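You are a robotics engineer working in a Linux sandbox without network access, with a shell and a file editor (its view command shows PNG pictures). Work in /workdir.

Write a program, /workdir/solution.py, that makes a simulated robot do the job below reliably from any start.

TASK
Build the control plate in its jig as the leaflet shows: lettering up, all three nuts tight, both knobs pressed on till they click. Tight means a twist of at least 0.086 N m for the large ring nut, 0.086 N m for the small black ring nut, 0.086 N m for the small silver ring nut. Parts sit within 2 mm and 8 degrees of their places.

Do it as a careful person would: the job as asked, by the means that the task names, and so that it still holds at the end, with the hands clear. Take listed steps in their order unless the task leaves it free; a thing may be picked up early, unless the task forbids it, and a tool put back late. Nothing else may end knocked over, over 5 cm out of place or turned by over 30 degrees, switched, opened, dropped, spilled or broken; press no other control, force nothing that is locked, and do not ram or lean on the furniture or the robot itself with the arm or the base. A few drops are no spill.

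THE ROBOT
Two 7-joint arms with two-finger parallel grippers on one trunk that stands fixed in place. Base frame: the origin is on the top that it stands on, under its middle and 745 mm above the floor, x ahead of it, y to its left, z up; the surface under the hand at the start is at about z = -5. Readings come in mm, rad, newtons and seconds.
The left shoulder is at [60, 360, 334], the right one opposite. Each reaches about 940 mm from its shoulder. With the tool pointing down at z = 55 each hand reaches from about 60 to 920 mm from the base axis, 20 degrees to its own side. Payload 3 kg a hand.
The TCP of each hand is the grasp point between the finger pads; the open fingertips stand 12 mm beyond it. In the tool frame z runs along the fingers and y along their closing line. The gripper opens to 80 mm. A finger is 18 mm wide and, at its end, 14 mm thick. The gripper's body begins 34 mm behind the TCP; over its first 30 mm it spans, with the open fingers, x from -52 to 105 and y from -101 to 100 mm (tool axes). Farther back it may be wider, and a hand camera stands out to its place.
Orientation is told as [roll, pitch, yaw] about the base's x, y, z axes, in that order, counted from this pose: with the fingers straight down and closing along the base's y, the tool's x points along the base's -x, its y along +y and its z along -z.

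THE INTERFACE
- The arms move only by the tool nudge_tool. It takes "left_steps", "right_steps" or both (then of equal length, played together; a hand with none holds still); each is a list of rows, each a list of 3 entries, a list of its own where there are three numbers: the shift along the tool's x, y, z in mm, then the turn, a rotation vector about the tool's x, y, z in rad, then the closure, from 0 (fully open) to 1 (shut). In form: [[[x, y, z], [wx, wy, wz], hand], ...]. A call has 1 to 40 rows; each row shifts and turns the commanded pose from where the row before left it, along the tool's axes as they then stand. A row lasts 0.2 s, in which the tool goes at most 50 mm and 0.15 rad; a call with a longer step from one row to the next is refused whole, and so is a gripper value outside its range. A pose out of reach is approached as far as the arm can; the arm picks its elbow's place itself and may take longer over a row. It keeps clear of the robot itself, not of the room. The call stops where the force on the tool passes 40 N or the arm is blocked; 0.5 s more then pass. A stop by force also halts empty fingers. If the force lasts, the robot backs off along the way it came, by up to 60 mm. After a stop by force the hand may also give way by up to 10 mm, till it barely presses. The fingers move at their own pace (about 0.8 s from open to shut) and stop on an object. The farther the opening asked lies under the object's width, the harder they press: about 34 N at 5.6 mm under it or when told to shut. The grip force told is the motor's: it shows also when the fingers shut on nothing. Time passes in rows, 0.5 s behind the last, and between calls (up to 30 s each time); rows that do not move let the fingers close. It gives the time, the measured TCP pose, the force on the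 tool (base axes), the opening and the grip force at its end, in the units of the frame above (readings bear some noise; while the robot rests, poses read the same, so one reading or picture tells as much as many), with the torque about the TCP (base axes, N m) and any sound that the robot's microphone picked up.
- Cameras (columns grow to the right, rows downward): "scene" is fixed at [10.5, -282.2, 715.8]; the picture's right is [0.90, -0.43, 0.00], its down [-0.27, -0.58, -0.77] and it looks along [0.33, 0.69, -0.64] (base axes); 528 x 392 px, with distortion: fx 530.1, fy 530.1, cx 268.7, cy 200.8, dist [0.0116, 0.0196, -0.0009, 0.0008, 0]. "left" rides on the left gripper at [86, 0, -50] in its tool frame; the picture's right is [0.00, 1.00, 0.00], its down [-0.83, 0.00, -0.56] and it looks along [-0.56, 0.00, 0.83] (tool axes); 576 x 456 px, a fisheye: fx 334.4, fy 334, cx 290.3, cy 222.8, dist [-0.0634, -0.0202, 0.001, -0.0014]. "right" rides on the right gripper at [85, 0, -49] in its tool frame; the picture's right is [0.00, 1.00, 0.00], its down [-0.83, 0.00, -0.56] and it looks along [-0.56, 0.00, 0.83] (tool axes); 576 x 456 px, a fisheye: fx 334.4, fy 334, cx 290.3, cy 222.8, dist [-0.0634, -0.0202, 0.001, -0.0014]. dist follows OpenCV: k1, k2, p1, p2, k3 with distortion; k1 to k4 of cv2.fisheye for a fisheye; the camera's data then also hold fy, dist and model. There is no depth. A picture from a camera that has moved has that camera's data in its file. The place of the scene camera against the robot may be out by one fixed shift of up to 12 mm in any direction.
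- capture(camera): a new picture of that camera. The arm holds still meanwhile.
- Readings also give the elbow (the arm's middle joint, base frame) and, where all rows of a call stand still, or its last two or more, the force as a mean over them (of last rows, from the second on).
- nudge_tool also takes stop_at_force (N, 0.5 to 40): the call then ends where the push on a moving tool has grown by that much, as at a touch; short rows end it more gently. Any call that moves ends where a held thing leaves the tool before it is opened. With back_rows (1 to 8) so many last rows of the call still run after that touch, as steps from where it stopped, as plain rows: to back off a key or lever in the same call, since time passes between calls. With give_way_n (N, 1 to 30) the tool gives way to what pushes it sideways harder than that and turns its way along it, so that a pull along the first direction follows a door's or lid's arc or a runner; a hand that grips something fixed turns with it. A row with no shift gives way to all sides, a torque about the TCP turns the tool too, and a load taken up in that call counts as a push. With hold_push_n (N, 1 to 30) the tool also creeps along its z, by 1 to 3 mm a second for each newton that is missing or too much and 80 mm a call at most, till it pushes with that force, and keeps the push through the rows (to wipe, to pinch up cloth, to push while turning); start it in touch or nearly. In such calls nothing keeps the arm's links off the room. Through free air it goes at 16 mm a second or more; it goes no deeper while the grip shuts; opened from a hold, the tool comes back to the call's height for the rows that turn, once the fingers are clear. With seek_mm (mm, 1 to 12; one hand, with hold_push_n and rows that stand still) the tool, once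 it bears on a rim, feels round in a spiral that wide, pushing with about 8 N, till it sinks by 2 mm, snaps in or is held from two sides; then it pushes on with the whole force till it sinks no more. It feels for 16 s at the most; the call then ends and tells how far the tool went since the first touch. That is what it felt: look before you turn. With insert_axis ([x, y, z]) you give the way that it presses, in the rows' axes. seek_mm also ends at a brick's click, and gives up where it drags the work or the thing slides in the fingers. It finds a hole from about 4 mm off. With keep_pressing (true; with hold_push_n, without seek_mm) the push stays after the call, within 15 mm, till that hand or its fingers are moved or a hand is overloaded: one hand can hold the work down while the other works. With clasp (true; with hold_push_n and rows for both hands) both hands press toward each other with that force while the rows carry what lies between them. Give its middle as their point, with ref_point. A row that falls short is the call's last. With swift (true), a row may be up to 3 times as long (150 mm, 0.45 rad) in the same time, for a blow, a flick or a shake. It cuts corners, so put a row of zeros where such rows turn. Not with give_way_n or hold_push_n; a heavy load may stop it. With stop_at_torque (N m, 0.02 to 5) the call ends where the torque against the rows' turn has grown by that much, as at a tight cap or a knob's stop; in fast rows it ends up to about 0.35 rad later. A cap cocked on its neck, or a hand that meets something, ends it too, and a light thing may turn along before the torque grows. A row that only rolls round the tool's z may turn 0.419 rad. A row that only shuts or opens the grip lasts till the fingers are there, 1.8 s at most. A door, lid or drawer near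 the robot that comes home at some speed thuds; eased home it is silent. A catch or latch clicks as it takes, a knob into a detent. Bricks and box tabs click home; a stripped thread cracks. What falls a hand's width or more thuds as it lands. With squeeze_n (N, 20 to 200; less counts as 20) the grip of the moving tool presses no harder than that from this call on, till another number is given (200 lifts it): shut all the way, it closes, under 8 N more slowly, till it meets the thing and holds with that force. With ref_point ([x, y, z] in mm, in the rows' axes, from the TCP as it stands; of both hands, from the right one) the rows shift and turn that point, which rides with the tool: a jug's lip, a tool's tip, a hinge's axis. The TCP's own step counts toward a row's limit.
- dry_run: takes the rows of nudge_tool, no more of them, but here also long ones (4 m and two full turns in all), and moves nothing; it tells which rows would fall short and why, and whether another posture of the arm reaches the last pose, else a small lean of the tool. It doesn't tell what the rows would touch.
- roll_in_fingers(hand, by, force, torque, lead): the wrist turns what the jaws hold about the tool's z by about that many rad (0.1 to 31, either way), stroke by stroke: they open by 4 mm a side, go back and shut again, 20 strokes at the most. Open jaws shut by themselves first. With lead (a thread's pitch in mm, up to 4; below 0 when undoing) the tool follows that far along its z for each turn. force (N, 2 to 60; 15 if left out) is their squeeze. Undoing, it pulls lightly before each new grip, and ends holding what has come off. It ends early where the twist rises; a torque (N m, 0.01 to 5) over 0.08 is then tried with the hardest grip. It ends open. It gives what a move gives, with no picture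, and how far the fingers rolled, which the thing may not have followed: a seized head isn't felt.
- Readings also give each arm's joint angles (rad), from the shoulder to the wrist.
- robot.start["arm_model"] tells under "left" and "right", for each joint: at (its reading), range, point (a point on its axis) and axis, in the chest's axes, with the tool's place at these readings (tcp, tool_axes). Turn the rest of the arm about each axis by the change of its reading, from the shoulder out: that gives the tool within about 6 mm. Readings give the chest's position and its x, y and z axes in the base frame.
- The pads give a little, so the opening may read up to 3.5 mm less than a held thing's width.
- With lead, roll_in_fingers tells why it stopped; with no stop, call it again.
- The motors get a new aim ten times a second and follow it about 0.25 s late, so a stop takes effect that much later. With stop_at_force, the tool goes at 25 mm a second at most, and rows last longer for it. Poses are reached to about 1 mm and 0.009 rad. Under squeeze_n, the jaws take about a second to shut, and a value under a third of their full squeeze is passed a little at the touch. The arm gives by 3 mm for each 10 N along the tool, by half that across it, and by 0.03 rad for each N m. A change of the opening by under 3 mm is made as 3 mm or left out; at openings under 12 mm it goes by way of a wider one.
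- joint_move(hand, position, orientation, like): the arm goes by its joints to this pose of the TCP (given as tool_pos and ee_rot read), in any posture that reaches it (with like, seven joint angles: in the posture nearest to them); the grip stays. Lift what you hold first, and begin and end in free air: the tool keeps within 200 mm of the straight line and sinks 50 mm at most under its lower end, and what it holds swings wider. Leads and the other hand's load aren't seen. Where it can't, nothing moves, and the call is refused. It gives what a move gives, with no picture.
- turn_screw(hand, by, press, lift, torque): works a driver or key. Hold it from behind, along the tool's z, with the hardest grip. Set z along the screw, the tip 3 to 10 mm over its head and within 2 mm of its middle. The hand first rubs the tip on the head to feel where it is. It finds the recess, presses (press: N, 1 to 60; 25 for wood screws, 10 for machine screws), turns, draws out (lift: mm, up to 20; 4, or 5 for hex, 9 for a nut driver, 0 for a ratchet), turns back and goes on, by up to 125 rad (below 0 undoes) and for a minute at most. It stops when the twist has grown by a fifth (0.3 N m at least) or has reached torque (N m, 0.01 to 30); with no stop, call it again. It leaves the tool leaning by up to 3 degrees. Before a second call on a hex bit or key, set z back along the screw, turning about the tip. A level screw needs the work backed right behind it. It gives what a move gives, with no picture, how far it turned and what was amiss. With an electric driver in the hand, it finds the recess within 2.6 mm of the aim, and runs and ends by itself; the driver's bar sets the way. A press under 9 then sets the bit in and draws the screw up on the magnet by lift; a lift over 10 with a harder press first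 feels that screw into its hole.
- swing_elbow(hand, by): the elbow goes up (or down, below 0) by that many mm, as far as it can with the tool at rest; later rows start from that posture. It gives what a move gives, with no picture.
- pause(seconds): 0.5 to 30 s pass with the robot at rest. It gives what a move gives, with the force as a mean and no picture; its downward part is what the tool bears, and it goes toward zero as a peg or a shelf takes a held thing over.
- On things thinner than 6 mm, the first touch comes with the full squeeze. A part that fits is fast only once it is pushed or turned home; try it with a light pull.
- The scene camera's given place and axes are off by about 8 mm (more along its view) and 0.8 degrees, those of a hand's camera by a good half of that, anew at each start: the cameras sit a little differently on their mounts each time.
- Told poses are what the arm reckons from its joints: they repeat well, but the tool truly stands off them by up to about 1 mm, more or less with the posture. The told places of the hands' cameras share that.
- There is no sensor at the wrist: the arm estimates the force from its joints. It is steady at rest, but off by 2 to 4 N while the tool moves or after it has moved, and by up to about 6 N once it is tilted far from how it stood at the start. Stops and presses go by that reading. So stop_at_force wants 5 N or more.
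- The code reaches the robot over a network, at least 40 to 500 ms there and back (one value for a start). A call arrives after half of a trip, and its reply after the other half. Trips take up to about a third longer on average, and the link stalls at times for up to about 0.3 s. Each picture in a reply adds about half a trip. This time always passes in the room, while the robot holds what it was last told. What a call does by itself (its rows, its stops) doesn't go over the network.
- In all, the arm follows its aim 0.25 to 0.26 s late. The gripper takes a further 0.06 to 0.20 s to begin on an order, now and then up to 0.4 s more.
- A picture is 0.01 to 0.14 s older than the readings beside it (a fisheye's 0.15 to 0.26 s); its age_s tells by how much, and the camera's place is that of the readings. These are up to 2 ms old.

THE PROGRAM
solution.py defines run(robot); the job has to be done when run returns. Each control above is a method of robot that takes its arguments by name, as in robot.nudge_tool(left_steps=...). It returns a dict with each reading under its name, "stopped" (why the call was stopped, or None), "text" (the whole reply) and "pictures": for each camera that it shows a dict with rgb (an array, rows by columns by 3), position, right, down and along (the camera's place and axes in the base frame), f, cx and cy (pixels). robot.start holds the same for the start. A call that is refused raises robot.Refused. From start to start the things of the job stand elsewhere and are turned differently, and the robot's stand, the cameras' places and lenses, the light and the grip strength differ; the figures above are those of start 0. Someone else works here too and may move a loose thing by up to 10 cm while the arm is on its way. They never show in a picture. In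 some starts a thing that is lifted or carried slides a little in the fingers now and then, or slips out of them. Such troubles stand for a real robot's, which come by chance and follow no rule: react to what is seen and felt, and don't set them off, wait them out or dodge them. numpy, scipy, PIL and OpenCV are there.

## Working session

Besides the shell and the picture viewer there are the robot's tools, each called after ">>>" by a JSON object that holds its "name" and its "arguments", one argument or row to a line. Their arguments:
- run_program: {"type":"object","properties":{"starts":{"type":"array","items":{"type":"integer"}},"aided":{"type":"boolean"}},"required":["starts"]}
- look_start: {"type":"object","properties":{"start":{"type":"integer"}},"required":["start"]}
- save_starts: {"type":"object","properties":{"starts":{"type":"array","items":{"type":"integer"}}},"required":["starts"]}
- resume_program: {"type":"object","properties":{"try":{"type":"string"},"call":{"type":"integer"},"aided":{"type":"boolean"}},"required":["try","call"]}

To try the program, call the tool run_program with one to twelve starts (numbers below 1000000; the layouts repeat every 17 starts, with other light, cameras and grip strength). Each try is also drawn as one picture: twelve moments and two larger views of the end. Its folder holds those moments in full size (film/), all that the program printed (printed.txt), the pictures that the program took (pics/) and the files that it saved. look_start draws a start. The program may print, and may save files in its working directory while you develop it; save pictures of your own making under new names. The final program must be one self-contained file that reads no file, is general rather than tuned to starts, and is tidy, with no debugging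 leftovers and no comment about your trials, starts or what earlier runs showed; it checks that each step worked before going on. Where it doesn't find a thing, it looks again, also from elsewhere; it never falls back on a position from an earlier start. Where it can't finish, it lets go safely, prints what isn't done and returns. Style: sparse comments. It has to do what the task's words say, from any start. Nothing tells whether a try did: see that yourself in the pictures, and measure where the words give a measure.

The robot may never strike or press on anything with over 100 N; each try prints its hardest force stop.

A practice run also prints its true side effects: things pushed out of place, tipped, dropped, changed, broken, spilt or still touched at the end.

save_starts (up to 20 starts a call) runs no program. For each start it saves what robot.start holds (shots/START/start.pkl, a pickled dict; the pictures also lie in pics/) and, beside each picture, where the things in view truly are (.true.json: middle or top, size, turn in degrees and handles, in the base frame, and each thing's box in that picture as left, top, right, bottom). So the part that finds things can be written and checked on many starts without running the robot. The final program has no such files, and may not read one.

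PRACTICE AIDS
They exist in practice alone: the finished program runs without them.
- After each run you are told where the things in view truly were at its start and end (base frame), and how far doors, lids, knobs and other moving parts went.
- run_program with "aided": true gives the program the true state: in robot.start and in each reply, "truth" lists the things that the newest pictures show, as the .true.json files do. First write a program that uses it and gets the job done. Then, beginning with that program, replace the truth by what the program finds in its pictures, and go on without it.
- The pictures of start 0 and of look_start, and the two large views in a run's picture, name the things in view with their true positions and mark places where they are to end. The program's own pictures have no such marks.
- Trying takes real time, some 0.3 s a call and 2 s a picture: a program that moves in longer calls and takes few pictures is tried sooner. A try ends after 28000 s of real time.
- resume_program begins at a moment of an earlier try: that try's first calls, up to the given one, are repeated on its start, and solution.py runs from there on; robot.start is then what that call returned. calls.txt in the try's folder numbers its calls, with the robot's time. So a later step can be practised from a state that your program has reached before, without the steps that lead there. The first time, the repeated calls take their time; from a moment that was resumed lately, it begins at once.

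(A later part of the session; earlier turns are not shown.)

```bash
cd /workdir && cat src/p5.py src/p6.py
```

```text
# ---------------------------------------------------------------- the kit

# A place to grip a part: its middle, the width there, the hand's yaws, how low the fingers may reach, and a cost.
Hold = namedtuple("Hold", "point width yaws floor cost")
ACROSS_X, ACROSS_Y, ANY_WAY = (PI / 2, -PI / 2), (0, PI), tuple(np.arange(24) * PI / 12)


class Part:
    """seat and home are in the jig's frame. From the height entry the part goes straight down to its seat, or to
    within slack of it where it is then screwed or pressed; proud is how far it still stands above the seat."""

    def __init__(self, name, colour, shape, seat, entry, holds, home=None):
        self.name, self.colour, self.shape, self.entry, self.holds = name, colour, shape, entry, holds
        self.seat, self.home = Pose(seat), home and Pose(home)
        self.kind = name.split()[-1]
        self.round = self.kind in ("nut", "knob")
        self.period = {"pot": 2 * PI, "plate": 2 * PI, "switch": PI}.get(self.kind, 0.1)
        self.slack = {"nut": 7.0, "knob": 4.0}.get(self.kind, 3.2)
        self.stature = np.minimum(shape.middle, 12)
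        self.pose = self.last_seen = self.proud = None
        self.barred = []

    def freedom(self, spread):
        return np.multiply(spread, [1] * 5 + [not self.round])

    def rest(self, R):
        """The part turned so, centred on the origin and touching the plane there."""
        return Pose([*-(R @ self.shape.middle)[:2], -(self.shape.corners @ R[2]).min()], R)

    def rests(self):
        """The ways that the part can stand or lie."""
        standing = [rz(yaw) for yaw in np.arange(0, self.period, PI / (36 if self.kind == "plate" else 12))]
        lying = [rz(yaw) @ ry(PI / 2) @ rz(roll) for yaw in ANY_WAY for roll in np.arange(0, self.period, PI / 2)]
        return [self.rest(R) for R in standing + lying * (self.kind != "plate")]

    def attitudes(self):
        """All the ways that the part may lean."""
        if self.kind == "plate":
            return [rz(yaw) @ rot([a, b, 0]) for yaw, a, b in grid(np.r_[:2 * PI:0.14], [-.4, 0, .4], [-.3, 0, .3])]
        return [rz(yaw) @ ry(tilt) @ rz(roll) for tilt in np.r_[0.17:PI / (2 if self.kind == "nut" else 1):0.35]
                for yaw in np.r_[:2 * PI:0.35 / np.sin(tilt)] for roll in np.r_[:self.period:PI / 4]]

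    def turned(self, pose, yaw, roll):
        """A resting pose turned on the spot about the upright and about the part's own axis."""
        return self.rest(rz(yaw) @ pose.R @ rz(roll)).moved(pose.p - self.rest(pose.R).p)


def kit():
    """The parts in the leaflet's order."""
    def pot(colour, x):
        holds = [Hold((0, 0, 22), 17.6, ACROSS_X, 11, 0), Hold((0, 0, 31), 7.8, ANY_WAY, 25.4, 1.5),
                 Hold((0, -3, 21), 23.5, ACROSS_Y, 11, 3), Hold((0, 0, 40), 6, ANY_WAY, 33.4, 6)]
        return Part(colour + " pot", colour, pot_shape(colour), (x, 0, POCKET_FLOOR), JIG_TOP, holds)

    def nut(name, colour, radius, x, home):
        return Part(name, colour, nut_shape(radius, colour), (x, 0, 36.7), 63 if x < 0 else 55,
                    [Hold((0, 0, 5), 2 * radius, ANY_WAY, 1, 0)], (home, -45, POST))

    def knob(colour, x, home):
        return Part(colour + " knob", colour, knob_shape(colour), (x, 0, 44.3), 55,
                    [Hold((0, 0, 9), 19.5, ANY_WAY, -3, 0)], (home, 40, POST))

    return [Part("toggle switch", "cream", switch_shape(), (-PITCH, 0, POCKET_FLOOR), JIG_TOP,
                 [Hold((0, 0, 22), 13, ACROSS_Y, 11, 0), Hold((0, 0, 22), 16.5, ACROSS_X, 11, 0.5),
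                  Hold((0, 0, 31), 11.3, ANY_WAY, 25.5, 1.5)], (-245, -50, 0)),
            pot("blue", 0), pot("green", PITCH),
            Part("plate", "brass", plate_shape(), (0, 0, 34.7), 63,
                 [Hold((x, 0, z), 35.8, ACROSS_Y, -6, (x / 40) ** 2 + 2 * (z - 1))
                  for x in (0, -10, 10, -44, 44, -54, 54, -63, 63) for z in (1, 3.6)], (-199, 50.5, POST)),
            nut("large nut", "silver", 9.17, -PITCH, 140), nut("black nut", "black", 7.17, 0, 192),
            nut("silver nut", "silver", 7.17, PITCH, 244), knob("black", 0, 170), knob("cream", PITCH, 226)]


# ---------------------------------------------------------------- planning

# tool is the hand's pose in the part's frame, and clear its pose when drawn back from the part.
Grip = namedtuple("Grip", "cost tool clear width")
Transfer = namedtuple("Transfer", "cost grip goal height final")
PAD_POINTS = np.array([(x, 0, z) for z in (6, 7, 8, 8.7) for x in (0, -2.5, 2.5, -5, 5)])
GAP, LIFT, STROKE_STEP, INVERTED = 13.0, 14.0, PI / 12, -0.4


class Planner:
    """Finds the next transfer of a part: to its seat, or to a place where it can be gripped anew."""

    def __init__(self, room, jig, part):
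        self.room, self.jig, self.part, self.known = room, jig, part, {}

    def effort(self, pose):
        key = tuple(np.r_[pose.p, 100 * pose.R.ravel()].round())
            barred = any(norm(pose.p - bad.p) < 12 and norm(pose.R - bad.R) < 0.2 for bad in self.part.barred)
            self.known[key] = np.inf if barred else self.room.effort(pose)

    def grips(self, pose):
        """The ways to grip the part as it rests, the best first."""
        up, shape, found = pose.R[2], self.part.shape, []
        leans = np.radians(np.r_[-50:51:10, 55:71:2.5] if up[2] > 0.97 else np.r_[-180:180:5])
        for hold in self.part.holds[:1 if up[2] < INVERTED else None]:
            tips = grid([-9, 9], np.outer([-0.5, 0.5], hold.width + np.array([0, GAP, GAP + 28])).ravel(), [12])
            body = hand_points(hold.width)[60:]
            rolled = abs(up[2]) < 0.8 and hold.yaws is ANY_WAY
            for yaw, lean in product(np.arctan2(up[1], up[0]) + np.array([0, PI]) if rolled else hold.yaws, leans):
                R = downward(yaw, lean)
                if abs(up @ R[:, 1]) > 0.6 or up @ R[:, 2] > -0.3:
                    continue
                at = hold.point + (tips - PAD_POINTS[:, None]) @ R.T
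                fits = (at[..., 2].min(1) > hold.floor - 0.01) | (up[2] < INVERTED)
                fits &= self.room.distance(pose(at), 1.0).min(1) > 0.2
                pad = PAD_POINTS[fits.argmax()]
                tool = Pose(hold.point - R @ pad, R)
                if fits.any() and not ((tool(body) > shape.low) & (tool(body) < shape.high)).all(1).any():
                    back = 20 - min(0, tool.inv(shape.corners)[:, 2].min())
                    cost = hold.cost + 6 * np.arccos(min(1, -up @ R[:, 2])) + 0.3 * (pad[2] - 6)
                    found.append(Grip(cost, tool, tool @ Pose([0, 0, -back]), hold.width))
        return sorted(found, key=first)

    def access(self, pose, grip, height):
        """The effort of taking or leaving the part at a pose; infinite where the hand has no room."""
        at, above, away = pose @ grip.tool, pose.raised(height) @ grip.tool, pose @ grip.clear
        if not (self.room.clear(hand_points(grip.width + GAP), [at, away], 0)
                and self.room.clear(hand_points(grip.width), [at, above], 0) and self.effort(at) < np.inf):
            return np.inf
        return (self.effort(at) + self.effort(above) + self.effort(away)) / 3

    @lru_cache(50)
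    def has_ways(self, pose, grip, height):
        at, loaded = pose @ grip.tool, np.vstack([hand_points(grip.width), grip.tool.inv(self.part.shape.hull)])
        return (any(self.room.ways_in(hand_points(grip.width + GAP), pose @ grip.clear, at))
                and any(self.room.ways_in(loaded, at.raised(height), at)))

    def stroke(self, tool):
        """How far the hand can turn clockwise from a pose, and the effort of it."""
        efforts = [self.effort(tool @ Pose(R=rz(k * STROKE_STEP))) for k in range(1, 10)]
        steps = next((k for k, effort in enumerate(efforts) if effort == np.inf), len(efforts))
        return steps * STROKE_STEP, (sum(efforts[:steps]) + 30 * (len(efforts) - steps)) / len(efforts)

    def turns(self, tool):
        """The hand's poses while it works on the seated part."""
        stroke = self.stroke(tool)[0] if self.part.kind == "nut" else 0
        return [tool @ Pose(R=rz(a)) for a in np.arange(0, stroke + 0.01, 3 * STROKE_STEP)]

    def transfers(self, pose, goals, height, final):
        screwed, bound = final and self.part.kind == "nut", np.inf
        for grip in takewhile(lambda g: g.cost < bound, self.grips(pose)):
            taking = np.inf if screwed and grip.tool.R[2, 2] > -0.999 else self.access(pose, grip, LIFT)
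            for extra, goal in goals if taking < np.inf else []:
                cost = grip.cost + taking + self.access(self.jig @ goal, grip, height)
                if cost < np.inf and self.has_ways(pose, grip, LIFT):
                    cost += 0.4 * norm(rotvec(self.jig.R @ goal.R @ pose.R.T))
                    cost += 2 * self.stroke(self.jig @ goal @ grip.tool)[1] if screwed else 0
                    if final and cost < bound and self.has_ways(self.jig @ goal, grip, height):
                        bound = cost
                    yield Transfer(cost + extra, grip, goal, height, final)

    def best(self, pose, goals, height, final, count, stages=None):
        """The cheapest transfer; with stages, one after which a plan of that depth leads on."""
        options = sorted(islice(self.transfers(pose, goals, height, final), count), key=first)
        for t in options[:25]:
            goal = self.jig @ t.goal
            if self.has_ways(goal, t.grip, height) and (stages is None or self.plan(goal, stages, 6)):
                return t
        return None

    def spots(self, start, rest, on_jig=False):
        """Free places on the board or the jig to set the part down, with their costs."""
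        points = grid(np.r_[-240:241:10], np.r_[-70:71:10], [0])
        if on_jig:
            points = np.vstack([grid([-78, -26, 26, 78], [-23, 0, 23], [JIG_TOP]), grid([-PITCH, 0, PITCH], [23], [JIG_TOP])])
        around = rest(self.part.shape.hull)
        radius = norm(around[:, :2], axis=1).max() + 4
        ring = grid(np.linspace(-radius, radius, 7), np.linspace(-radius, radius, 7), [2, 12])
        points = points[self.room.distance(self.jig(points[:, None] + ring)).min(1) > 1]
        if rest.R[2] @ start.R[2] > 0.99:
            points = points[norm(self.jig(points) - start(self.part.shape.middle), axis=1) > 40]
        if not len(points):
            return []
        cost = (np.abs(norm((self.jig(points) - SHOULDER)[:, :2], axis=1) - 340) / 100
                + norm(self.jig(points) - start.p, axis=1) / 300 - self.room.distance(self.jig(points + [0, 0, 30])) / 10)
        chosen = []
        for i in np.argsort(cost):
            if on_jig or (len(chosen) < 4 and all(norm(points[i] - points[k]) > 35 for k in chosen)):
                chosen.append(i)
        return [(cost[i], Pose(points[i], rz(yaw)) @ rest) for i in chosen for yaw in ANY_WAY[::2]]

    def plan(self, pose, stages, count=400, to_seat=True):
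        """To the seat, else as far down this list as stages allows: stand the part on the board, stand it on the
        jig, turn it so that it can be stood up, move it anywhere."""
        part = self.part
        if pose.R[2, 2] < INVERTED:
            lying = [spot for roll in ANY_WAY[::6] for spot in self.spots(pose, part.rest(ry(PI / 2) @ rz(roll)))]
            return self.best(pose, lying, 10, False, 60) or self.best(pose, self.spots(pose, part.rest(pose.R)), 10, False, 60)
        seats = [(0, part.seat @ Pose(R=rz(yaw))) for yaw in (ANY_WAY if part.round else [0])]
        found = to_seat and self.best(pose, seats, part.entry + 7 - part.seat.p[2], True, count)
        ways = [(Pose(), False, 0), (Pose(), True, 0), (part.rest(pose.R), False, 2), (part.rest(pose.R), False, None)]
        for rest, on_jig, later in ways[:stages]:
            found = found or self.best(pose, self.spots(pose, rest, on_jig), 10, False, count // 3, later)
        return found


# ---------------------------------------------------------------- the workplace

LEVEL, RESTING, FREE = [5, 5, 5, 0, 0, 0.1], [4, 4, 0.5, 0.002, 0.002, 0.15], [6, 6, 6, 0.3, 0.3, 0.3]
GROUNDS = ["table", "board", "jig", ("plate", "body")]


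class Bench:
    """What is known of the workplace."""

    def __init__(self):
        self.room, self.parts, self.jig, self.foot = Room(), kit(), None, None

    def set_jig(self, jig):
        self.jig, self.room.ceiling = jig, jig.p[2] + 56
        boxes = {"table": ([-900, -900, -100], [900, 900, -BOARD_DROP]), "board": ([-280, -100, -30], [280, 100, 0]),
                 "jig": ([-90, -35, 0], [90, 35, JIG_TOP]), "end cleats": ([-99, -16, 0], [99, 16, 10]),
                 "left cleats": ([-86, -44, 0], [-58, 44, 10]), "right cleats": ([58, -44, 0], [86, 44, 10]),
                 "wall": ([-600, -900, -100], [-320, 900, 1500]), "next board": ([305, -100, -30], [900, 100, 30])}
        for name, (low, high) in boxes.items():
            self.room.add(name, jig, low, high)
        self.room.add("next leaflet", jig @ Pose([370, 150, -BOARD_DROP], LEAFLET_LEAN), [0, 0, 0], [450, 100, 300])
        for part in self.parts:
            if part.kind == "plate":
                for x in (-27, 27):
                    self.room.add("rail %d" % x, jig @ part.home, [x - 4, -22, -POST], [x + 4, 22, 0])
            elif part.round:
                r = part.shape.high[0] - 1.5
                self.room.add(part.name + " post", jig @ part.home, [-r, -r, -POST], [r, r, part.shape.middle[2]])

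    def set_leaflet(self, foot):
        self.foot = foot
        self.room.add("leaflet", foot @ Pose(R=LEAFLET_LEAN), [-216, -2, 0], [216, 100, 300])

    def set_part(self, part, pose):
        """Notes where a part rests; None while it is held or lost."""
        if part.pose is not None:
            part.last_seen = part.pose(part.shape.middle)
        part.pose = pose
        self.room.place(part, pose)

    def planner(self, part, *seated):
        """A planner for a part in a room without it, and with some others taken as seated."""
        room = copy(self.room)
        room.boxes = dict(room.boxes)
        for other in (*seated, part):
            room.place(other, None if other is part else self.jig @ other.seat)
        return Planner(room, self.jig, part)

    def gets_barred(self, part):
        """Whether the parts that are fitted earlier would leave hardly a way to take this one."""
        def ways(planner):
            return len(list(islice((g for g in planner.grips(part.pose) if planner.access(part.pose, g, LIFT) < np.inf), 5)))
        return ways(self.planner(part, *self.parts[:self.parts.index(part)])) < ways(self.planner(part))

    def on_ground(self, points):
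        """Points dropped onto whatever broad thing lies under them."""
        z = np.full(np.shape(points)[:-1], -np.inf)
        for name in set(GROUNDS) & set(self.room.boxes):
            centre, axes, half = self.room.boxes[name]
            over = (np.abs((points - centre) @ axes) < half)[..., :2].all(-1)
            z = np.where(over, np.maximum(z, centre[2] + half[2]), z)
        return np.concatenate([points[..., :2], z[..., None]], -1)

    def others(self, part=None):
        return [(other.shape, other.pose) for other in self.parts if other is not part and other.pose is not None]

    @staticmethod
    def spot_jig(view):
        poses = [Pose([300, 330, 9], rz(yaw - PI / 2)) for yaw in np.radians(np.r_[-24:25:3])]
        found = scan(view, JIG, poses, grid(np.r_[-120:121:4], np.r_[-220:221:4], [0]), 2.5)
        return max((fit(view, JIG, pose, [9, 9, 9, 0, 0, 0.1], (), (8, 5, 3, 2)) for _, pose in found[:3]),
                   key=second)

    def spot_leaflet(self, view):
        poses = [self.jig @ Pose([0, 170, -BOARD_DROP], rz(yaw) @ LEAFLET_LEAN) for yaw in np.radians(np.r_[-20:21])]
        shifts = grid(np.r_[-150:151:5], np.r_[-55:70:3], [0]) @ self.jig.R.T
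        return scan(view, LEAFLET, poses, shifts, 2)[0][1] @ Pose(R=LEAFLET_LEAN.T)

    def leads(self, view, part, near, radius, count):
        """Places near a point where something like the part shows, as (strength, place) pairs."""
        xs, ys = np.r_[-310:370:2], np.r_[-260:240:2]
        ground = self.on_ground(self.jig(grid(xs, ys, [0])))
        points = ground + part.stature
        scale, uv = view.focal[0] / norm(near - view.camera.p), view.project(points)
        blur = scale * (12 if part.kind == "plate" else part.shape.radius ** 0.5)
        heat = view.sample(uv.reshape(len(xs), -1, 2), cv2.GaussianBlur(view.salience(part.colour, scale * part.shape.high[0]), (0, 0), blur))
        free = view.inside(uv) & (self.room.distance(ground + [0, 0, 80], 3.0) > 2)
        free &= (self.foot.inv(points)[:, 1] < -3) | (abs(self.foot.inv(points)[:, 0]) > 215)
        for shape, pose in self.others(part) + [(finger_shape(view.opening), view.tool)]:
            eye = pose.inv(view.camera.p)
            rays = unit(pose.inv(points) - eye)
            close = norm(np.cross(rays, shape.middle - eye), axis=1) < shape.radius
            free[close] &= np.isinf(shape.cast(eye, rays[close])[0])
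        heat *= heat == ndimage.maximum_filter(heat, 7)
        heat = heat.ravel() * free / (1 + (norm((points - near)[:, :2], axis=1) / radius) ** 2)
        found = []
        for i in np.argsort(-heat)[:(heat > 0.25 * heat.max()).sum()]:
            if len(found) < count and all(norm((ground[i] - place)[:2]) > 0.6 * part.shape.radius for _, place in found):
                found.append((heat[i] / heat.max(), ground[i]))
        return found

    def recognise(self, view, part, place):
        """The resting pose near a place that suits a picture best, and its score."""
        scale, reach = view.focal[0] / norm(place - view.camera.p), 6 + part.shape.radius / 3
        step = max(1.0, 1.3 / scale, part.shape.radius / 40)
        span = np.arange(-reach, reach, step)
        shifts = self.on_ground(place + grid(span, span, [0])) - place
        found = scan(view, part.shape, [rest.moved(place) for rest in part.rests()], shifts, 0.7 * step * scale)
        return max((fit(view, part.shape, pose, RESTING, (), (4, 2.5, 2)) for _, pose in found[:6]), key=second)

    def identify(self, view, part, near):
        """Like recognise, but from close by and more exactly."""
        places = [place for _, place in self.leads(view, part, near, 15, 1)] + [self.on_ground(near)]
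        fits = [self.refine(view, part, max((self.recognise(view, part, place) for place in places), key=second)[0])]
        if part.home and norm((self.jig(part.home.p) - near)[:2]) < 20:
            fits.append(self.refine(view, part, self.jig @ part.home))
        return fits[-1] if fits[-1][1] > fits[0][1] - 0.05 else fits[0]

    def is_post(self, part, pose):
        """Whether a fit has taken one of the round parts' posts for the part."""
        off = {other: self.jig.inv(pose(part.shape.middle)) - other.home(other.shape.middle) for other in self.parts if other.round}
        return any(norm(d[:2]) < 9 and (other is not part or abs(d[2]) > 3 or pose.tilt > 0.3) for other, d in off.items())

    def resolve(self, views, part, near):
        """The pose near a point that suits two pictures best, however the part leans, and its score."""
        (view, other), shape, step = views, part.shape, 0.4 * part.shape.radius ** 0.5
        a, b = (unit((self.leads(v, part, near, 15, 1) or [(0, near)])[0][1] + part.stature - v.camera.p) for v in views)
        depth = np.linalg.lstsq(np.c_[a, -b], other.camera.p - view.camera.p, rcond=None)[0][0]
        middle = view.camera.p + a * np.clip(depth, *(norm(near - view.camera.p) + np.array([-45, 20])))
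        poses, span = [Pose(middle - R @ shape.middle, R) for R in part.attitudes()], np.r_[-6:7] * step
        found = scan(view, shape, poses, grid(span, span, [0]) @ view.camera.R.T, 1.4 * step)
        poses = [fit(view, shape, pose, FREE, (), (3 * step, 4, 2.5))[0] for _, pose in found[:40]]
        poses = [pose for _, pose in scan(other, shape, poses, np.outer(np.r_[-25:26], a), 2.5)[:10]]
        for _ in range(3):
            pose, score = max((fit(view, shape, pose, FREE, self.others(part), (9, 6, 4, 2.5, 2), also=[other])
                               for pose in poses), key=second)
            poses = [pose @ Pose(R=rz(roll)) for roll in np.r_[:part.period:PI / 6]]
        return pose, score

    def refine(self, view, part, pose):
        """The best fit near a resting pose, whichever side of the part shows, and its score."""
        span, fits = np.r_[-6:6.1:0.5], []
        for roll in np.arange(0, part.period, PI if part.kind == "plate" else PI / 2):
            poses = [part.turned(pose, yaw, roll) for yaw in ([0] if part.round else np.r_[-6:7:2] / part.shape.radius)]
            start = scan(view, part.shape, poses, grid(span, span, [0]), 1.5)[0][1]
            fits.append(fit(view, part.shape, start, part.freedom(RESTING), self.others(part), (4, 2.5, 2)))
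        return max(fits + [fit(view, part.shape, pose, part.freedom(RESTING), self.others(part))], key=second)

    def refit_jig(self, view, *held):
        """The jig as it shows from here, which takes out the arm's error in this posture."""
        jig, score = fit(view, JIG, self.jig, LEVEL, self.others() + list(held), (8, 5, 3, 2))
        if score < 0.4:
            raise Trouble("the jig is not where it was")
        return jig

    def over_seat(self, view, part):
        """The best fit on the part's way down to its seat, its score, and how far it has yet to go."""
        seat = self.refit_jig(view, (part.shape, self.jig @ part.seat)) @ part.seat
        others, spread = self.others(part) + [(JIG_BLOCK, self.jig)], part.freedom([.1, .1, 3, .01, .01, .02])
        pose, score = max((fit(view, part.shape, seat.raised(rise), spread, others, (5, 3, 2))
                           for rise in np.arange(0, part.slack + 1, 1.3)), key=second)
        return pose, score, pose.p[2] - seat.p[2]
```

```bash
cd /workdir && cat src/p3.py src/p4.py
```

```text
# ---------------------------------------------------------------- shapes

# For each colour, a direction in RGB in which it stands out from its surroundings.
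CONTRAST = {"blue": (-.7, -.3, 1), "green": (-1, 1.1, -.2), "brass": (.4, .4, -1.3), "brown": (.8, -1.3, .2),
            "black": (-.4, -.4, -.4), "hole": (-.4, -.4, -.4), "silver": (-.4, 0, .8), "cream": (-.8, 1, 0),
            "graphite": (-.6, 0, .6), "paper": (.6, .4, -.2), "mirror": (0, 0, 0), "bore": (0, 0, 0), None: (0, 0, 0)}


def agrees(step, contrast):
    return (step * contrast).sum(-1) >= -0.1 * norm(step, axis=-1) * norm(contrast, axis=-1)


def tint(rgb, colour):
    """How far white-balanced colours lean toward one colour; None if that one has no telling hue."""
    r, g, b = np.moveaxis(rgb / (rgb.mean(-1, keepdims=True) + 20), -1, 0)
    return {"blue": b - np.maximum(r, g) - 0.08, "green": g - np.maximum(r, b) - 0.08,
            "brass": np.minimum(r, g) - b - 0.27}.get(colour)


class Solid:
    """A convex outline drawn up along z, tapering if asked."""

    def __init__(self, outline, z0, z1, colour, ends=None, taper=1.0):
        outline = np.array(outline, float)
        n = len(outline)
        low, high = np.c_[outline, np.full(n, z0)], np.c_[outline * taper, np.full(n, z1)]
        self.corners = np.vstack([low, high])
        self.normals = np.vstack([unit(np.cross(np.roll(low, -1, 0) - low, high - low)), [0, 0, -1], [0, 0, 1]])
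        self.offsets = np.r_[(self.normals[:n] * low).sum(1), -z0, z1]
        self.colours = [list(CONTRAST).index(c) for c in [colour] * n + [ends or colour] * 2]
        self.edges = [(high[i], high[(i + 1) % n]) for i in range(n)]
        if z1 - z0 > 0.1:
            self.edges += [(low[i], low[(i + 1) % n]) for i in range(n)] + list(zip(low, high))


def box(x0, x1, y0, y1, *rest, **more):
    return Solid([(x0, y0), (x1, y0), (x1, y1), (x0, y1)], *rest, **more)


def rod(radius, *rest, x=0.0, **more):
    a = np.arange(24) * PI / 12
    return Solid(np.c_[x + radius * np.cos(a), radius * np.sin(a)], *rest, **more)


class Shape:
    def __init__(self, solids, spacing=1.0):
        self.solids = solids
        self.corners = np.vstack([s.corners for s in solids])
        self.low, self.high = self.corners.min(0), self.corners.max(0)
        self.middle = np.array([0, 0, (self.low[2] + self.high[2]) / 2])
        self.radius = norm(self.corners - self.middle, axis=1).max()
        samples = [(a + (b - a) * (k + .5) / n, unit(b - a), i) for i, s in enumerate(solids) for a, b in s.edges
                   for n in [max(1, round(norm(b - a) / spacing))] for k in range(n)]
        self.points, self.tangents, self.owner = map(np.array, zip(*samples))
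        self.hull = self.points[np.unique((self.points / 7).round(), axis=0, return_index=True)[1]]

    def cast(self, eye, rays):
        """Depth, solid and colour that each ray meets first."""
        depth, solid = np.full(len(rays), np.inf), np.full(len(rays), -1)
        colour = solid.copy()
        for i, s in enumerate(self.solids):
            slope = rays @ s.normals.T
            t = (s.offsets - s.normals @ eye) / np.where(slope == 0, 1e-12, slope)
            entries = np.where(slope < 0, t, -np.inf)
            enter = entries.max(1)
            hit = (enter < np.where(slope < 0, np.inf, t).min(1)) & (enter < depth) & (enter > 0)
            depth[hit], solid[hit], colour[hit] = enter[hit], i, np.take(s.colours, entries[hit].argmax(1))
        return depth, solid, colour

    def outline(self, eye, stride=1):
        """Visible points where two colours meet, with tangents, sideways directions and the contrast across."""
        points, tangents, owner = self.points[::stride], self.tangents[::stride], self.owner[::stride]
        to = points - eye
        across = unit(np.cross(to, tangents))
        (d0, s0, c0), (d1, s1, c1) = (self.cast(eye, unit(to + e * across)) for e in (-0.02, 0.02))
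        keep = (c0 != c1) & ((s0 == owner) | (s1 == owner)) & (np.minimum(d0, d1) > norm(to, axis=1) - 2)
        contrast = np.array(list(CONTRAST.values()))
        return points[keep], tangents[keep], across[keep], (contrast[c1] - contrast[c0])[keep]


# ---------------------------------------------------------------- seeing

class View:
    """A fisheye picture from the hand camera; mount is the camera's true pose on the tool."""

    def __init__(self, picture, tool, mount, opening):
        self.rgb = np.asarray(picture["rgb"], np.float32)
        self.focal = np.array([picture["f"], picture["fy"]])
        self.centre = np.array([picture["cx"], picture["cy"]])
        self.bend = np.r_[np.array(picture["dist"])[3::-1], 1]
        self.tool, self.mount, self.opening = tool, mount, opening

    @property
    def camera(self):
        return self.tool @ self.mount

    def pixels(self, v):
        r = np.hypot(v[..., 0], v[..., 1]) + 1e-9
        angle = np.minimum(np.arctan2(r, v[..., 2]), 1.3)
        return v[..., :2] * (angle * np.polyval(self.bend, angle ** 2) / r)[..., None] * self.focal + self.centre

    def project(self, points):
        return self.pixels(self.camera.inv(points))

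    def sample(self, uv, image=None):
        uv = uv.astype(np.float32)
        return cv2.remap(self.rgb if image is None else image, uv[..., 0], uv[..., 1], cv2.INTER_LINEAR,
                         borderMode=cv2.BORDER_REPLICATE)

    def inside(self, uv, border=4):
        size = np.array(self.rgb.shape[1::-1])
        return ((uv > border) & (uv < size - border)).all(-1) & (norm((uv - self.centre) / self.focal, axis=-1) < 0.92)

    def slopes(self, blur):
        """Colour gradients along columns and rows, relative to the brightness."""
        smooth = cv2.GaussianBlur(self.rgb, (0, 0), blur)
        scale = np.float32(np.hypot(blur, 1)) / (1.5 + 0.1 * smooth.mean(2, keepdims=True))
        return [np.gradient(smooth, axis=axis) * scale for axis in (1, 0)]

    def salience(self, colour, radius):
        """How much each pixel hints at a thing of that colour and radius in pixels."""
        heat = tint(self.rgb, colour)
        if heat is None:
            around = cv2.medianBlur(self.rgb.clip(0, 255).astype(np.uint8), 2 * int(min(2 * radius, 100)) + 1)
            change = (self.rgb - around) / (around.mean(2, keepdims=True) + 30)
            heat = change @ CONTRAST[colour] if colour == "black" else norm(change, axis=2)
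        return heat.clip(0).astype(np.float32)

    def match(self, seen, outline, reach):
        """Looks across each outline point for the edge. seen maps the outline into the camera's frame."""
        points, tangents, across, contrast = outline
        uv = self.pixels(seen(points))
        along = unit(self.pixels(seen(points + 0.1 * tangents)) - uv)
        normal = along[:, ::-1] * [1, -1]
        normal *= np.sign(((self.pixels(seen(points + 0.1 * across)) - uv) * normal).sum(1))[:, None]
        steps = np.arange(-reach - 2, reach + 2.01, 0.5)
        line = uv[:, None] + steps[:, None] * normal[:, None]
        profile = sum(self.sample(line + k * along[:, None]) for k in (-1.5, -.5, .5, 1.5)) / 4
        slope = ndimage.gaussian_filter1d(profile, 1.6, axis=1, order=1, mode="nearest") * 2
        strength = norm(slope, axis=2)
        rating = strength * np.where(agrees(slope, contrast[:, None]), 1, 0.3) * np.exp(-(steps / reach) ** 2)
        peaks = (strength >= np.roll(strength, 1, 1)) & (strength > np.roll(strength, -1, 1)) & (abs(steps) <= reach)
        k, rows = np.clip((rating * peaks).argmax(1), 1, len(steps) - 2), np.arange(len(uv))
        a, b, c = (strength[rows, k + i] for i in (-1, 0, 1))
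        offset = steps[k] + 0.25 * np.clip((c - a) / np.maximum(2 * b - a - c, 1e-6), -1, 1)
        clarity = np.clip(b / (1.5 + 0.1 * profile[rows, k].mean(1)), 0, 1) * peaks[rows, k] * self.inside(uv)
        return uv + offset[:, None] * normal, normal, clarity, offset


def solve(links, x, priors, reaches=(6, 4, 2.5, 2)):
    """Fits parameters so that outlines fall on edges. links(x) lists (view, outline function, pose in the camera).

    Returns them with the share of each outline that lies on clear edges.
    """
    for reach in reaches:
        found = []
        for view, outline, seen in links(x):
            edge = outline(view, seen)
            found.append((edge[0], *view.match(seen, edge, reach)) if len(edge[0]) else None)

        def misses(x):
            return [((view.pixels(seen(f[0])) - f[1]) * f[2]).sum(1) if f else np.zeros(0)
                    for (view, _, seen), f in zip(links(x), found)]

        def residuals(x):
            return np.concatenate(misses(x) + [priors(x)])

        clarity = np.concatenate([f[3] if f else [] for f in found])
        for width in (reach, reach / 2, reach / 4):
            r = residuals(x)
            weight = np.r_[clarity / np.sqrt(1 + (r[:len(clarity)] / width) ** 2), np.ones(len(r) - len(clarity))]
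            J = np.array([residuals(x + d) - r for d in 1e-5 * np.eye(len(x))]).T * 1e5
            x = x - np.linalg.lstsq(J * weight[:, None], r * weight, rcond=None)[0]
    return x, [float(np.mean(f[3] * np.exp(-(m / 1.2) ** 2))) if f else 0.0 for m, f in zip(misses(x), found)]


# ---------------------------------------------------------------- the parts

PITCH, JIG_TOP, POCKET_FLOOR, BOARD_DROP, POST = 52.0, 19.0, 10.0, 14.0, 7.0
LEAFLET_LEAN = rot([-0.47, 0, 0])


def rounded(x, y, radius, steps):
    return [((x - radius) * np.sign(np.cos(a + PI / 4)) + radius * np.cos(a + b),
             (y - radius) * np.sign(np.sin(a + PI / 4)) + radius * np.sin(a + b))
            for a in np.arange(4) * PI / 2 for b in np.linspace(0, PI / 2, steps)]


def jig_shape():
    pocket = (JIG_TOP, JIG_TOP + 0.01, "hole")
    return Shape([Solid(rounded(89.73, 34.7, 5, 4), JIG_TOP - 0.01, JIG_TOP, "silver"),
                  box(-PITCH - 8.92, -PITCH + 8.92, -6.94, 6.94, *pocket),
                  *[box(x - 9.32, x + 9.32, -8.92, 8.92, *pocket) for x in (0, PITCH)],
                  *[box(x - 4.83, x + 4.83, -13, 0, *pocket) for x in (0, PITCH)]], 2.0)


def pot_shape(colour):
    return Shape([box(-6.9, 6.9, -7.1, 8, 0, 13, colour), box(-5.9, 5.9, -8.5, -7.1, .5, 12, "brown"),
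                  box(-9, 9, -4.95, 4.95, 12.5, 13.8, "silver"), rod(8.5, 13, 20.85, colour),
                  rod(8.6, 20.85, 21.95, "silver"), rod(8.6, 21.95, 23.3, "brown"),
                  box(-7.9, 7.9, -12.9, 0, 21.95, 23.3, "brown"), rod(8.7, 23.3, 24.6, colour),
                  box(-8.8, 8.8, -2.5, 2.5, 19.4, 24.3, "silver"), rod(3.92, 24.6, 33.1, "brass"),
                  rod(2.98, 33.1, 43.25, "brass"), rod(2.98, 43.25, 44.15, "brass", taper=0.7)])


def switch_shape():
    return Shape([box(-8.35, 8.35, -6.5, 6.5, 0, 5, "brown"), box(-7, 7, -6.2, 6.2, 5, 15, "brown"),
                  *[box(x - .6, x + .6, -5.1, 5.1, 5, 23.4, "mirror") for x in (-7.55, 7.55)],
                  box(-8, 8, -6.5, 6.5, 23.3, 24.7, "silver"), rod(5.65, 24.7, 33.2, "silver"),
                  rod(1.5, 33.2, 39.8, "mirror"), rod(2.45, 39.8, 48.2, "cream", taper=1.66),
                  rod(4.07, 48.2, 51.1, "cream", taper=0.85), rod(3.46, 51.1, 52.8, "cream", taper=0.4)])


def plate_shape():
    return Shape([Solid(rounded(78, 17.88, 9.2, 2), 0, 2, "brass"),
                  *[rod(r, 2, 2.01, "hole", x=x) for r, x in ((6.2, -PITCH), (4.33, 0), (4.33, PITCH))]], 2.0)


def nut_shape(radius, colour):
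    sides, ends = ("mirror", "silver") if colour == "silver" else ("black", "graphite")
    return Shape([rod(radius, 0, 5.9, sides, ends=ends), rod(radius - 2.9, 5.9, 5.91, "bore")])


def knob_shape(colour):
    return Shape([rod(9.75, 0, 14.5, colour), rod(9.5, 14.5, 17.2, colour, taper=0.64),
                  rod(6.1, 17.2, 18, colour, taper=0.33)])


def finger_shape(opening):
    spans = [(9.5, 0, 15, -6.5, 12.3), (11.5, 7, 31, -35, -6)]
    return Shape([box(-x, x, *sorted([s * (opening / 2 + a), s * (opening / 2 + b)]), z0, z1, "black")
                  for s in (-1, 1) for x, a, b, z0, z1 in spans] + [box(-22, 22, -110, 110, -60, -33, "black")], 500)


def pad_outline(opening):
    """The edges of the dark finger pads, as the hand camera sees them."""
    edges = [((7.2, 1, 10.96), (7.2, 8.5, 10.96), (0, 0, 1)), ((8.8, 9.27, 9), (8.8, 9.35, -4.5), (0, 1, 0)),
             ((6, 8, -5.7), (-7, 8, -5.7), (0, 1, 0)), ((-8.05, 1.5, -5.7), (-8.05, 7, -5.7), (-1, 0, 0))]
    rows = [(np.add(point, [0, opening / 2, 0]) * side, unit(np.subtract(b, a)) * side, out * side, [0.4] * 3)
            for side in np.array([[1, 1, 1], [1, -1, 1]]) for a, b, out in edges for point in np.linspace(a, b, 8)]
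    return [np.array(column, float) for column in zip(*rows)]


JIG, JIG_BLOCK = jig_shape(), Shape([box(-90, 90, -35, 35, 0, JIG_TOP, "silver")], 500)
LEAFLET = Shape([box(-210, 210, 0, 0.01, 0, 120, "paper")], 6.0)


class Eye:
    """The left hand's camera."""

    def __init__(self, robot, arm):
        self.robot, self.arm, self.gain = robot, arm, np.ones(3, np.float32)
        self.mount = self.told_mount = arm.pose.inv @ self.told_camera(robot.capture(camera="left")["pictures"]["left"])

    @staticmethod
    def told_camera(picture):
        return Pose(picture["position"], rot(rotvec(np.array([picture[k] for k in ("right", "down", "along")]).T)))

    def look(self):
        picture = self.robot.capture(camera="left")["pictures"]["left"]
        view = View(picture, self.told_camera(picture) @ self.told_mount.inv, self.mount, self.arm.opening)
        view.rgb *= self.gain
        return view

    def balance(self, view, jig):
        """Takes the jig's top for white."""
        white = np.median(view.sample(view.project(jig(grid([-78, -26, 26, 78], [-25, 25], [JIG_TOP])))[None])[0], 0)
        view.rgb *= white.mean() / white
        self.gain *= white.mean() / white

    def find_pads(self, views):
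        """The camera's shift on its mount, roughly, from where the pads show."""
        span = np.arange(-10, 10.1, 0.5)
        shifts = grid(span, span, span[::3]) @ np.array([[.53, 0, .85], [0, 1, 0], [-.85, 0, .53]])
        score = 0
        for view in views:
            points, tangents, out, _ = pad_outline(view.opening)
            to, light = points - self.told_mount.p, np.log(view.rgb.mean(2) + 8)
            across = unit(np.cross(to, tangents))
            across *= np.sign((across * out).sum(1))[:, None]
            a, b = (view.sample(view.pixels((to + e * across - shifts[:, None]) @ self.told_mount.R), light)
                    for e in (0.6, -0.6))
            score = score + np.tanh(2 * (a - b)).mean(1)
        self.mount = self.told_mount.moved(shifts[score.argmax()])
        for view in views:
            view.mount = self.mount

    def calibrate(self, views, jigs):
        """Fits the mount to the pads and to the jig, which is level."""
        def links(x):
            mount = self.mount.moved(x[:3], x[3:6])
            return ([(view, lambda v, _: pad_outline(v.opening), mount.inv) for view in views] +
                    [(view, visible(JIG), (view.tool.moved(0, [y[4], y[5], 0]) @ mount).inv @ jig.moved(y[:3], [0, 0, y[3]]))
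                     for view, jig, y in zip(views, jigs, x[6:].reshape(-1, 6))])
        spread = np.r_[[5] * 3, [0.02] * 3, [10, 10, 10, 0.1, 0.002, 0.002] * len(jigs)]
        x, scores = solve(links, np.zeros(len(spread)), lambda x: 0.4 * x / spread, (5, 3, 2, 2))
        self.mount = self.mount.moved(x[:3], x[3:6])
        for view in views:
            view.mount = self.mount
        return scores


def visible(shape, others=()):
    """An outline function that leaves out what the fingers and the other (shape, pose) pairs hide."""
    def outline(view, seen):
        edge = shape.outline(seen.inv.p)
        to = seen(edge[0])
        keep = view.inside(view.pixels(to))
        for other, pose in [(finger_shape(view.opening), view.tool), *others]:
            back = pose.inv @ view.camera
            for side in (-0.8, 0.8):
                rays = unit(to + side * edge[2] @ seen.R.T) @ back.R.T
                keep &= other.cast(back.p, rays)[0] > norm(to, axis=1) + 0.5
        return [column[keep] for column in edge]
    return outline


def fit(view, shape, pose, spread, others=(), reaches=(6, 4, 2.5, 2), axes=np.eye(3), also=()):
    """Refines a pose. spread tells how far it may shift along the axes and turn about its middle.

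    Each further view in also may be off by a small shift of its own.
    """
    def placed(x):
        turned = pose.moved(axes @ x[:3], axes @ x[3:6])
        return turned.moved((pose.R - turned.R) @ shape.middle)

    def links(x):
        return [(v, visible(shape, others), v.camera.inv @ placed(x).moved(shift))
                for v, shift in zip((view, *also), (0, *x[6:].reshape(-1, 3)))]

    spread = np.maximum([*spread, *[0.15] * 3 * len(also)], 1e-6)
    x, scores = solve(links, np.zeros(len(spread)), lambda x: x / spread, reaches)
    return placed(x), np.mean(scores)


def scan(view, shape, poses, shifts, blur):
    """Slides each pose to where its outline lies best on edges. Returns (score, pose) pairs, the best first."""
    slopes, found = view.slopes(blur), []
    for pose in poses:
        edge = shape.outline(pose.inv(view.camera.p), 1 + len(shape.points) // 600)
        points, tangents, across, contrast = (column[::1 + len(column) // 120] for column in edge)
        places = pose(points) + shifts[:, None]
        uv = view.project(places)
        along = unit(view.project(places + 0.1 * tangents @ pose.R.T) - uv).astype(np.float32)
        du, dv = (view.sample(uv, slope) for slope in slopes)
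        step = dv * along[..., :1] - du * along[..., 1:]
        sharp = norm(step, axis=2) - norm(du * along[..., :1] + dv * along[..., 1:], axis=2)
        scores = (np.tanh(sharp.clip(0)) * agrees(step, contrast) * view.inside(uv)).mean(1)
        found.append((scores.max(), pose.moved(shifts[scores.argmax()])))
    return sorted(found, key=first, reverse=True)


def shows_colour(view, shape, pose, colour):
    """Whether the faces that should have a colour do."""
    eye = pose.inv(view.camera.p)
    points = grid(*np.linspace(shape.low, shape.high, 9).T)
    points = points[shape.cast(eye, unit(points - eye))[2] == list(CONTRAST).index(colour)]
    if len(points) < 10:
        return True
    rgb = np.median(view.sample(view.project(pose(points))[None])[0], 0)
    if colour in ("blue", "green"):
        return tint(rgb, colour) > 0
    light = rgb[1] / np.percentile(view.rgb, 65)
    return light < 0.6 if colour == "black" else light > 0.45
```

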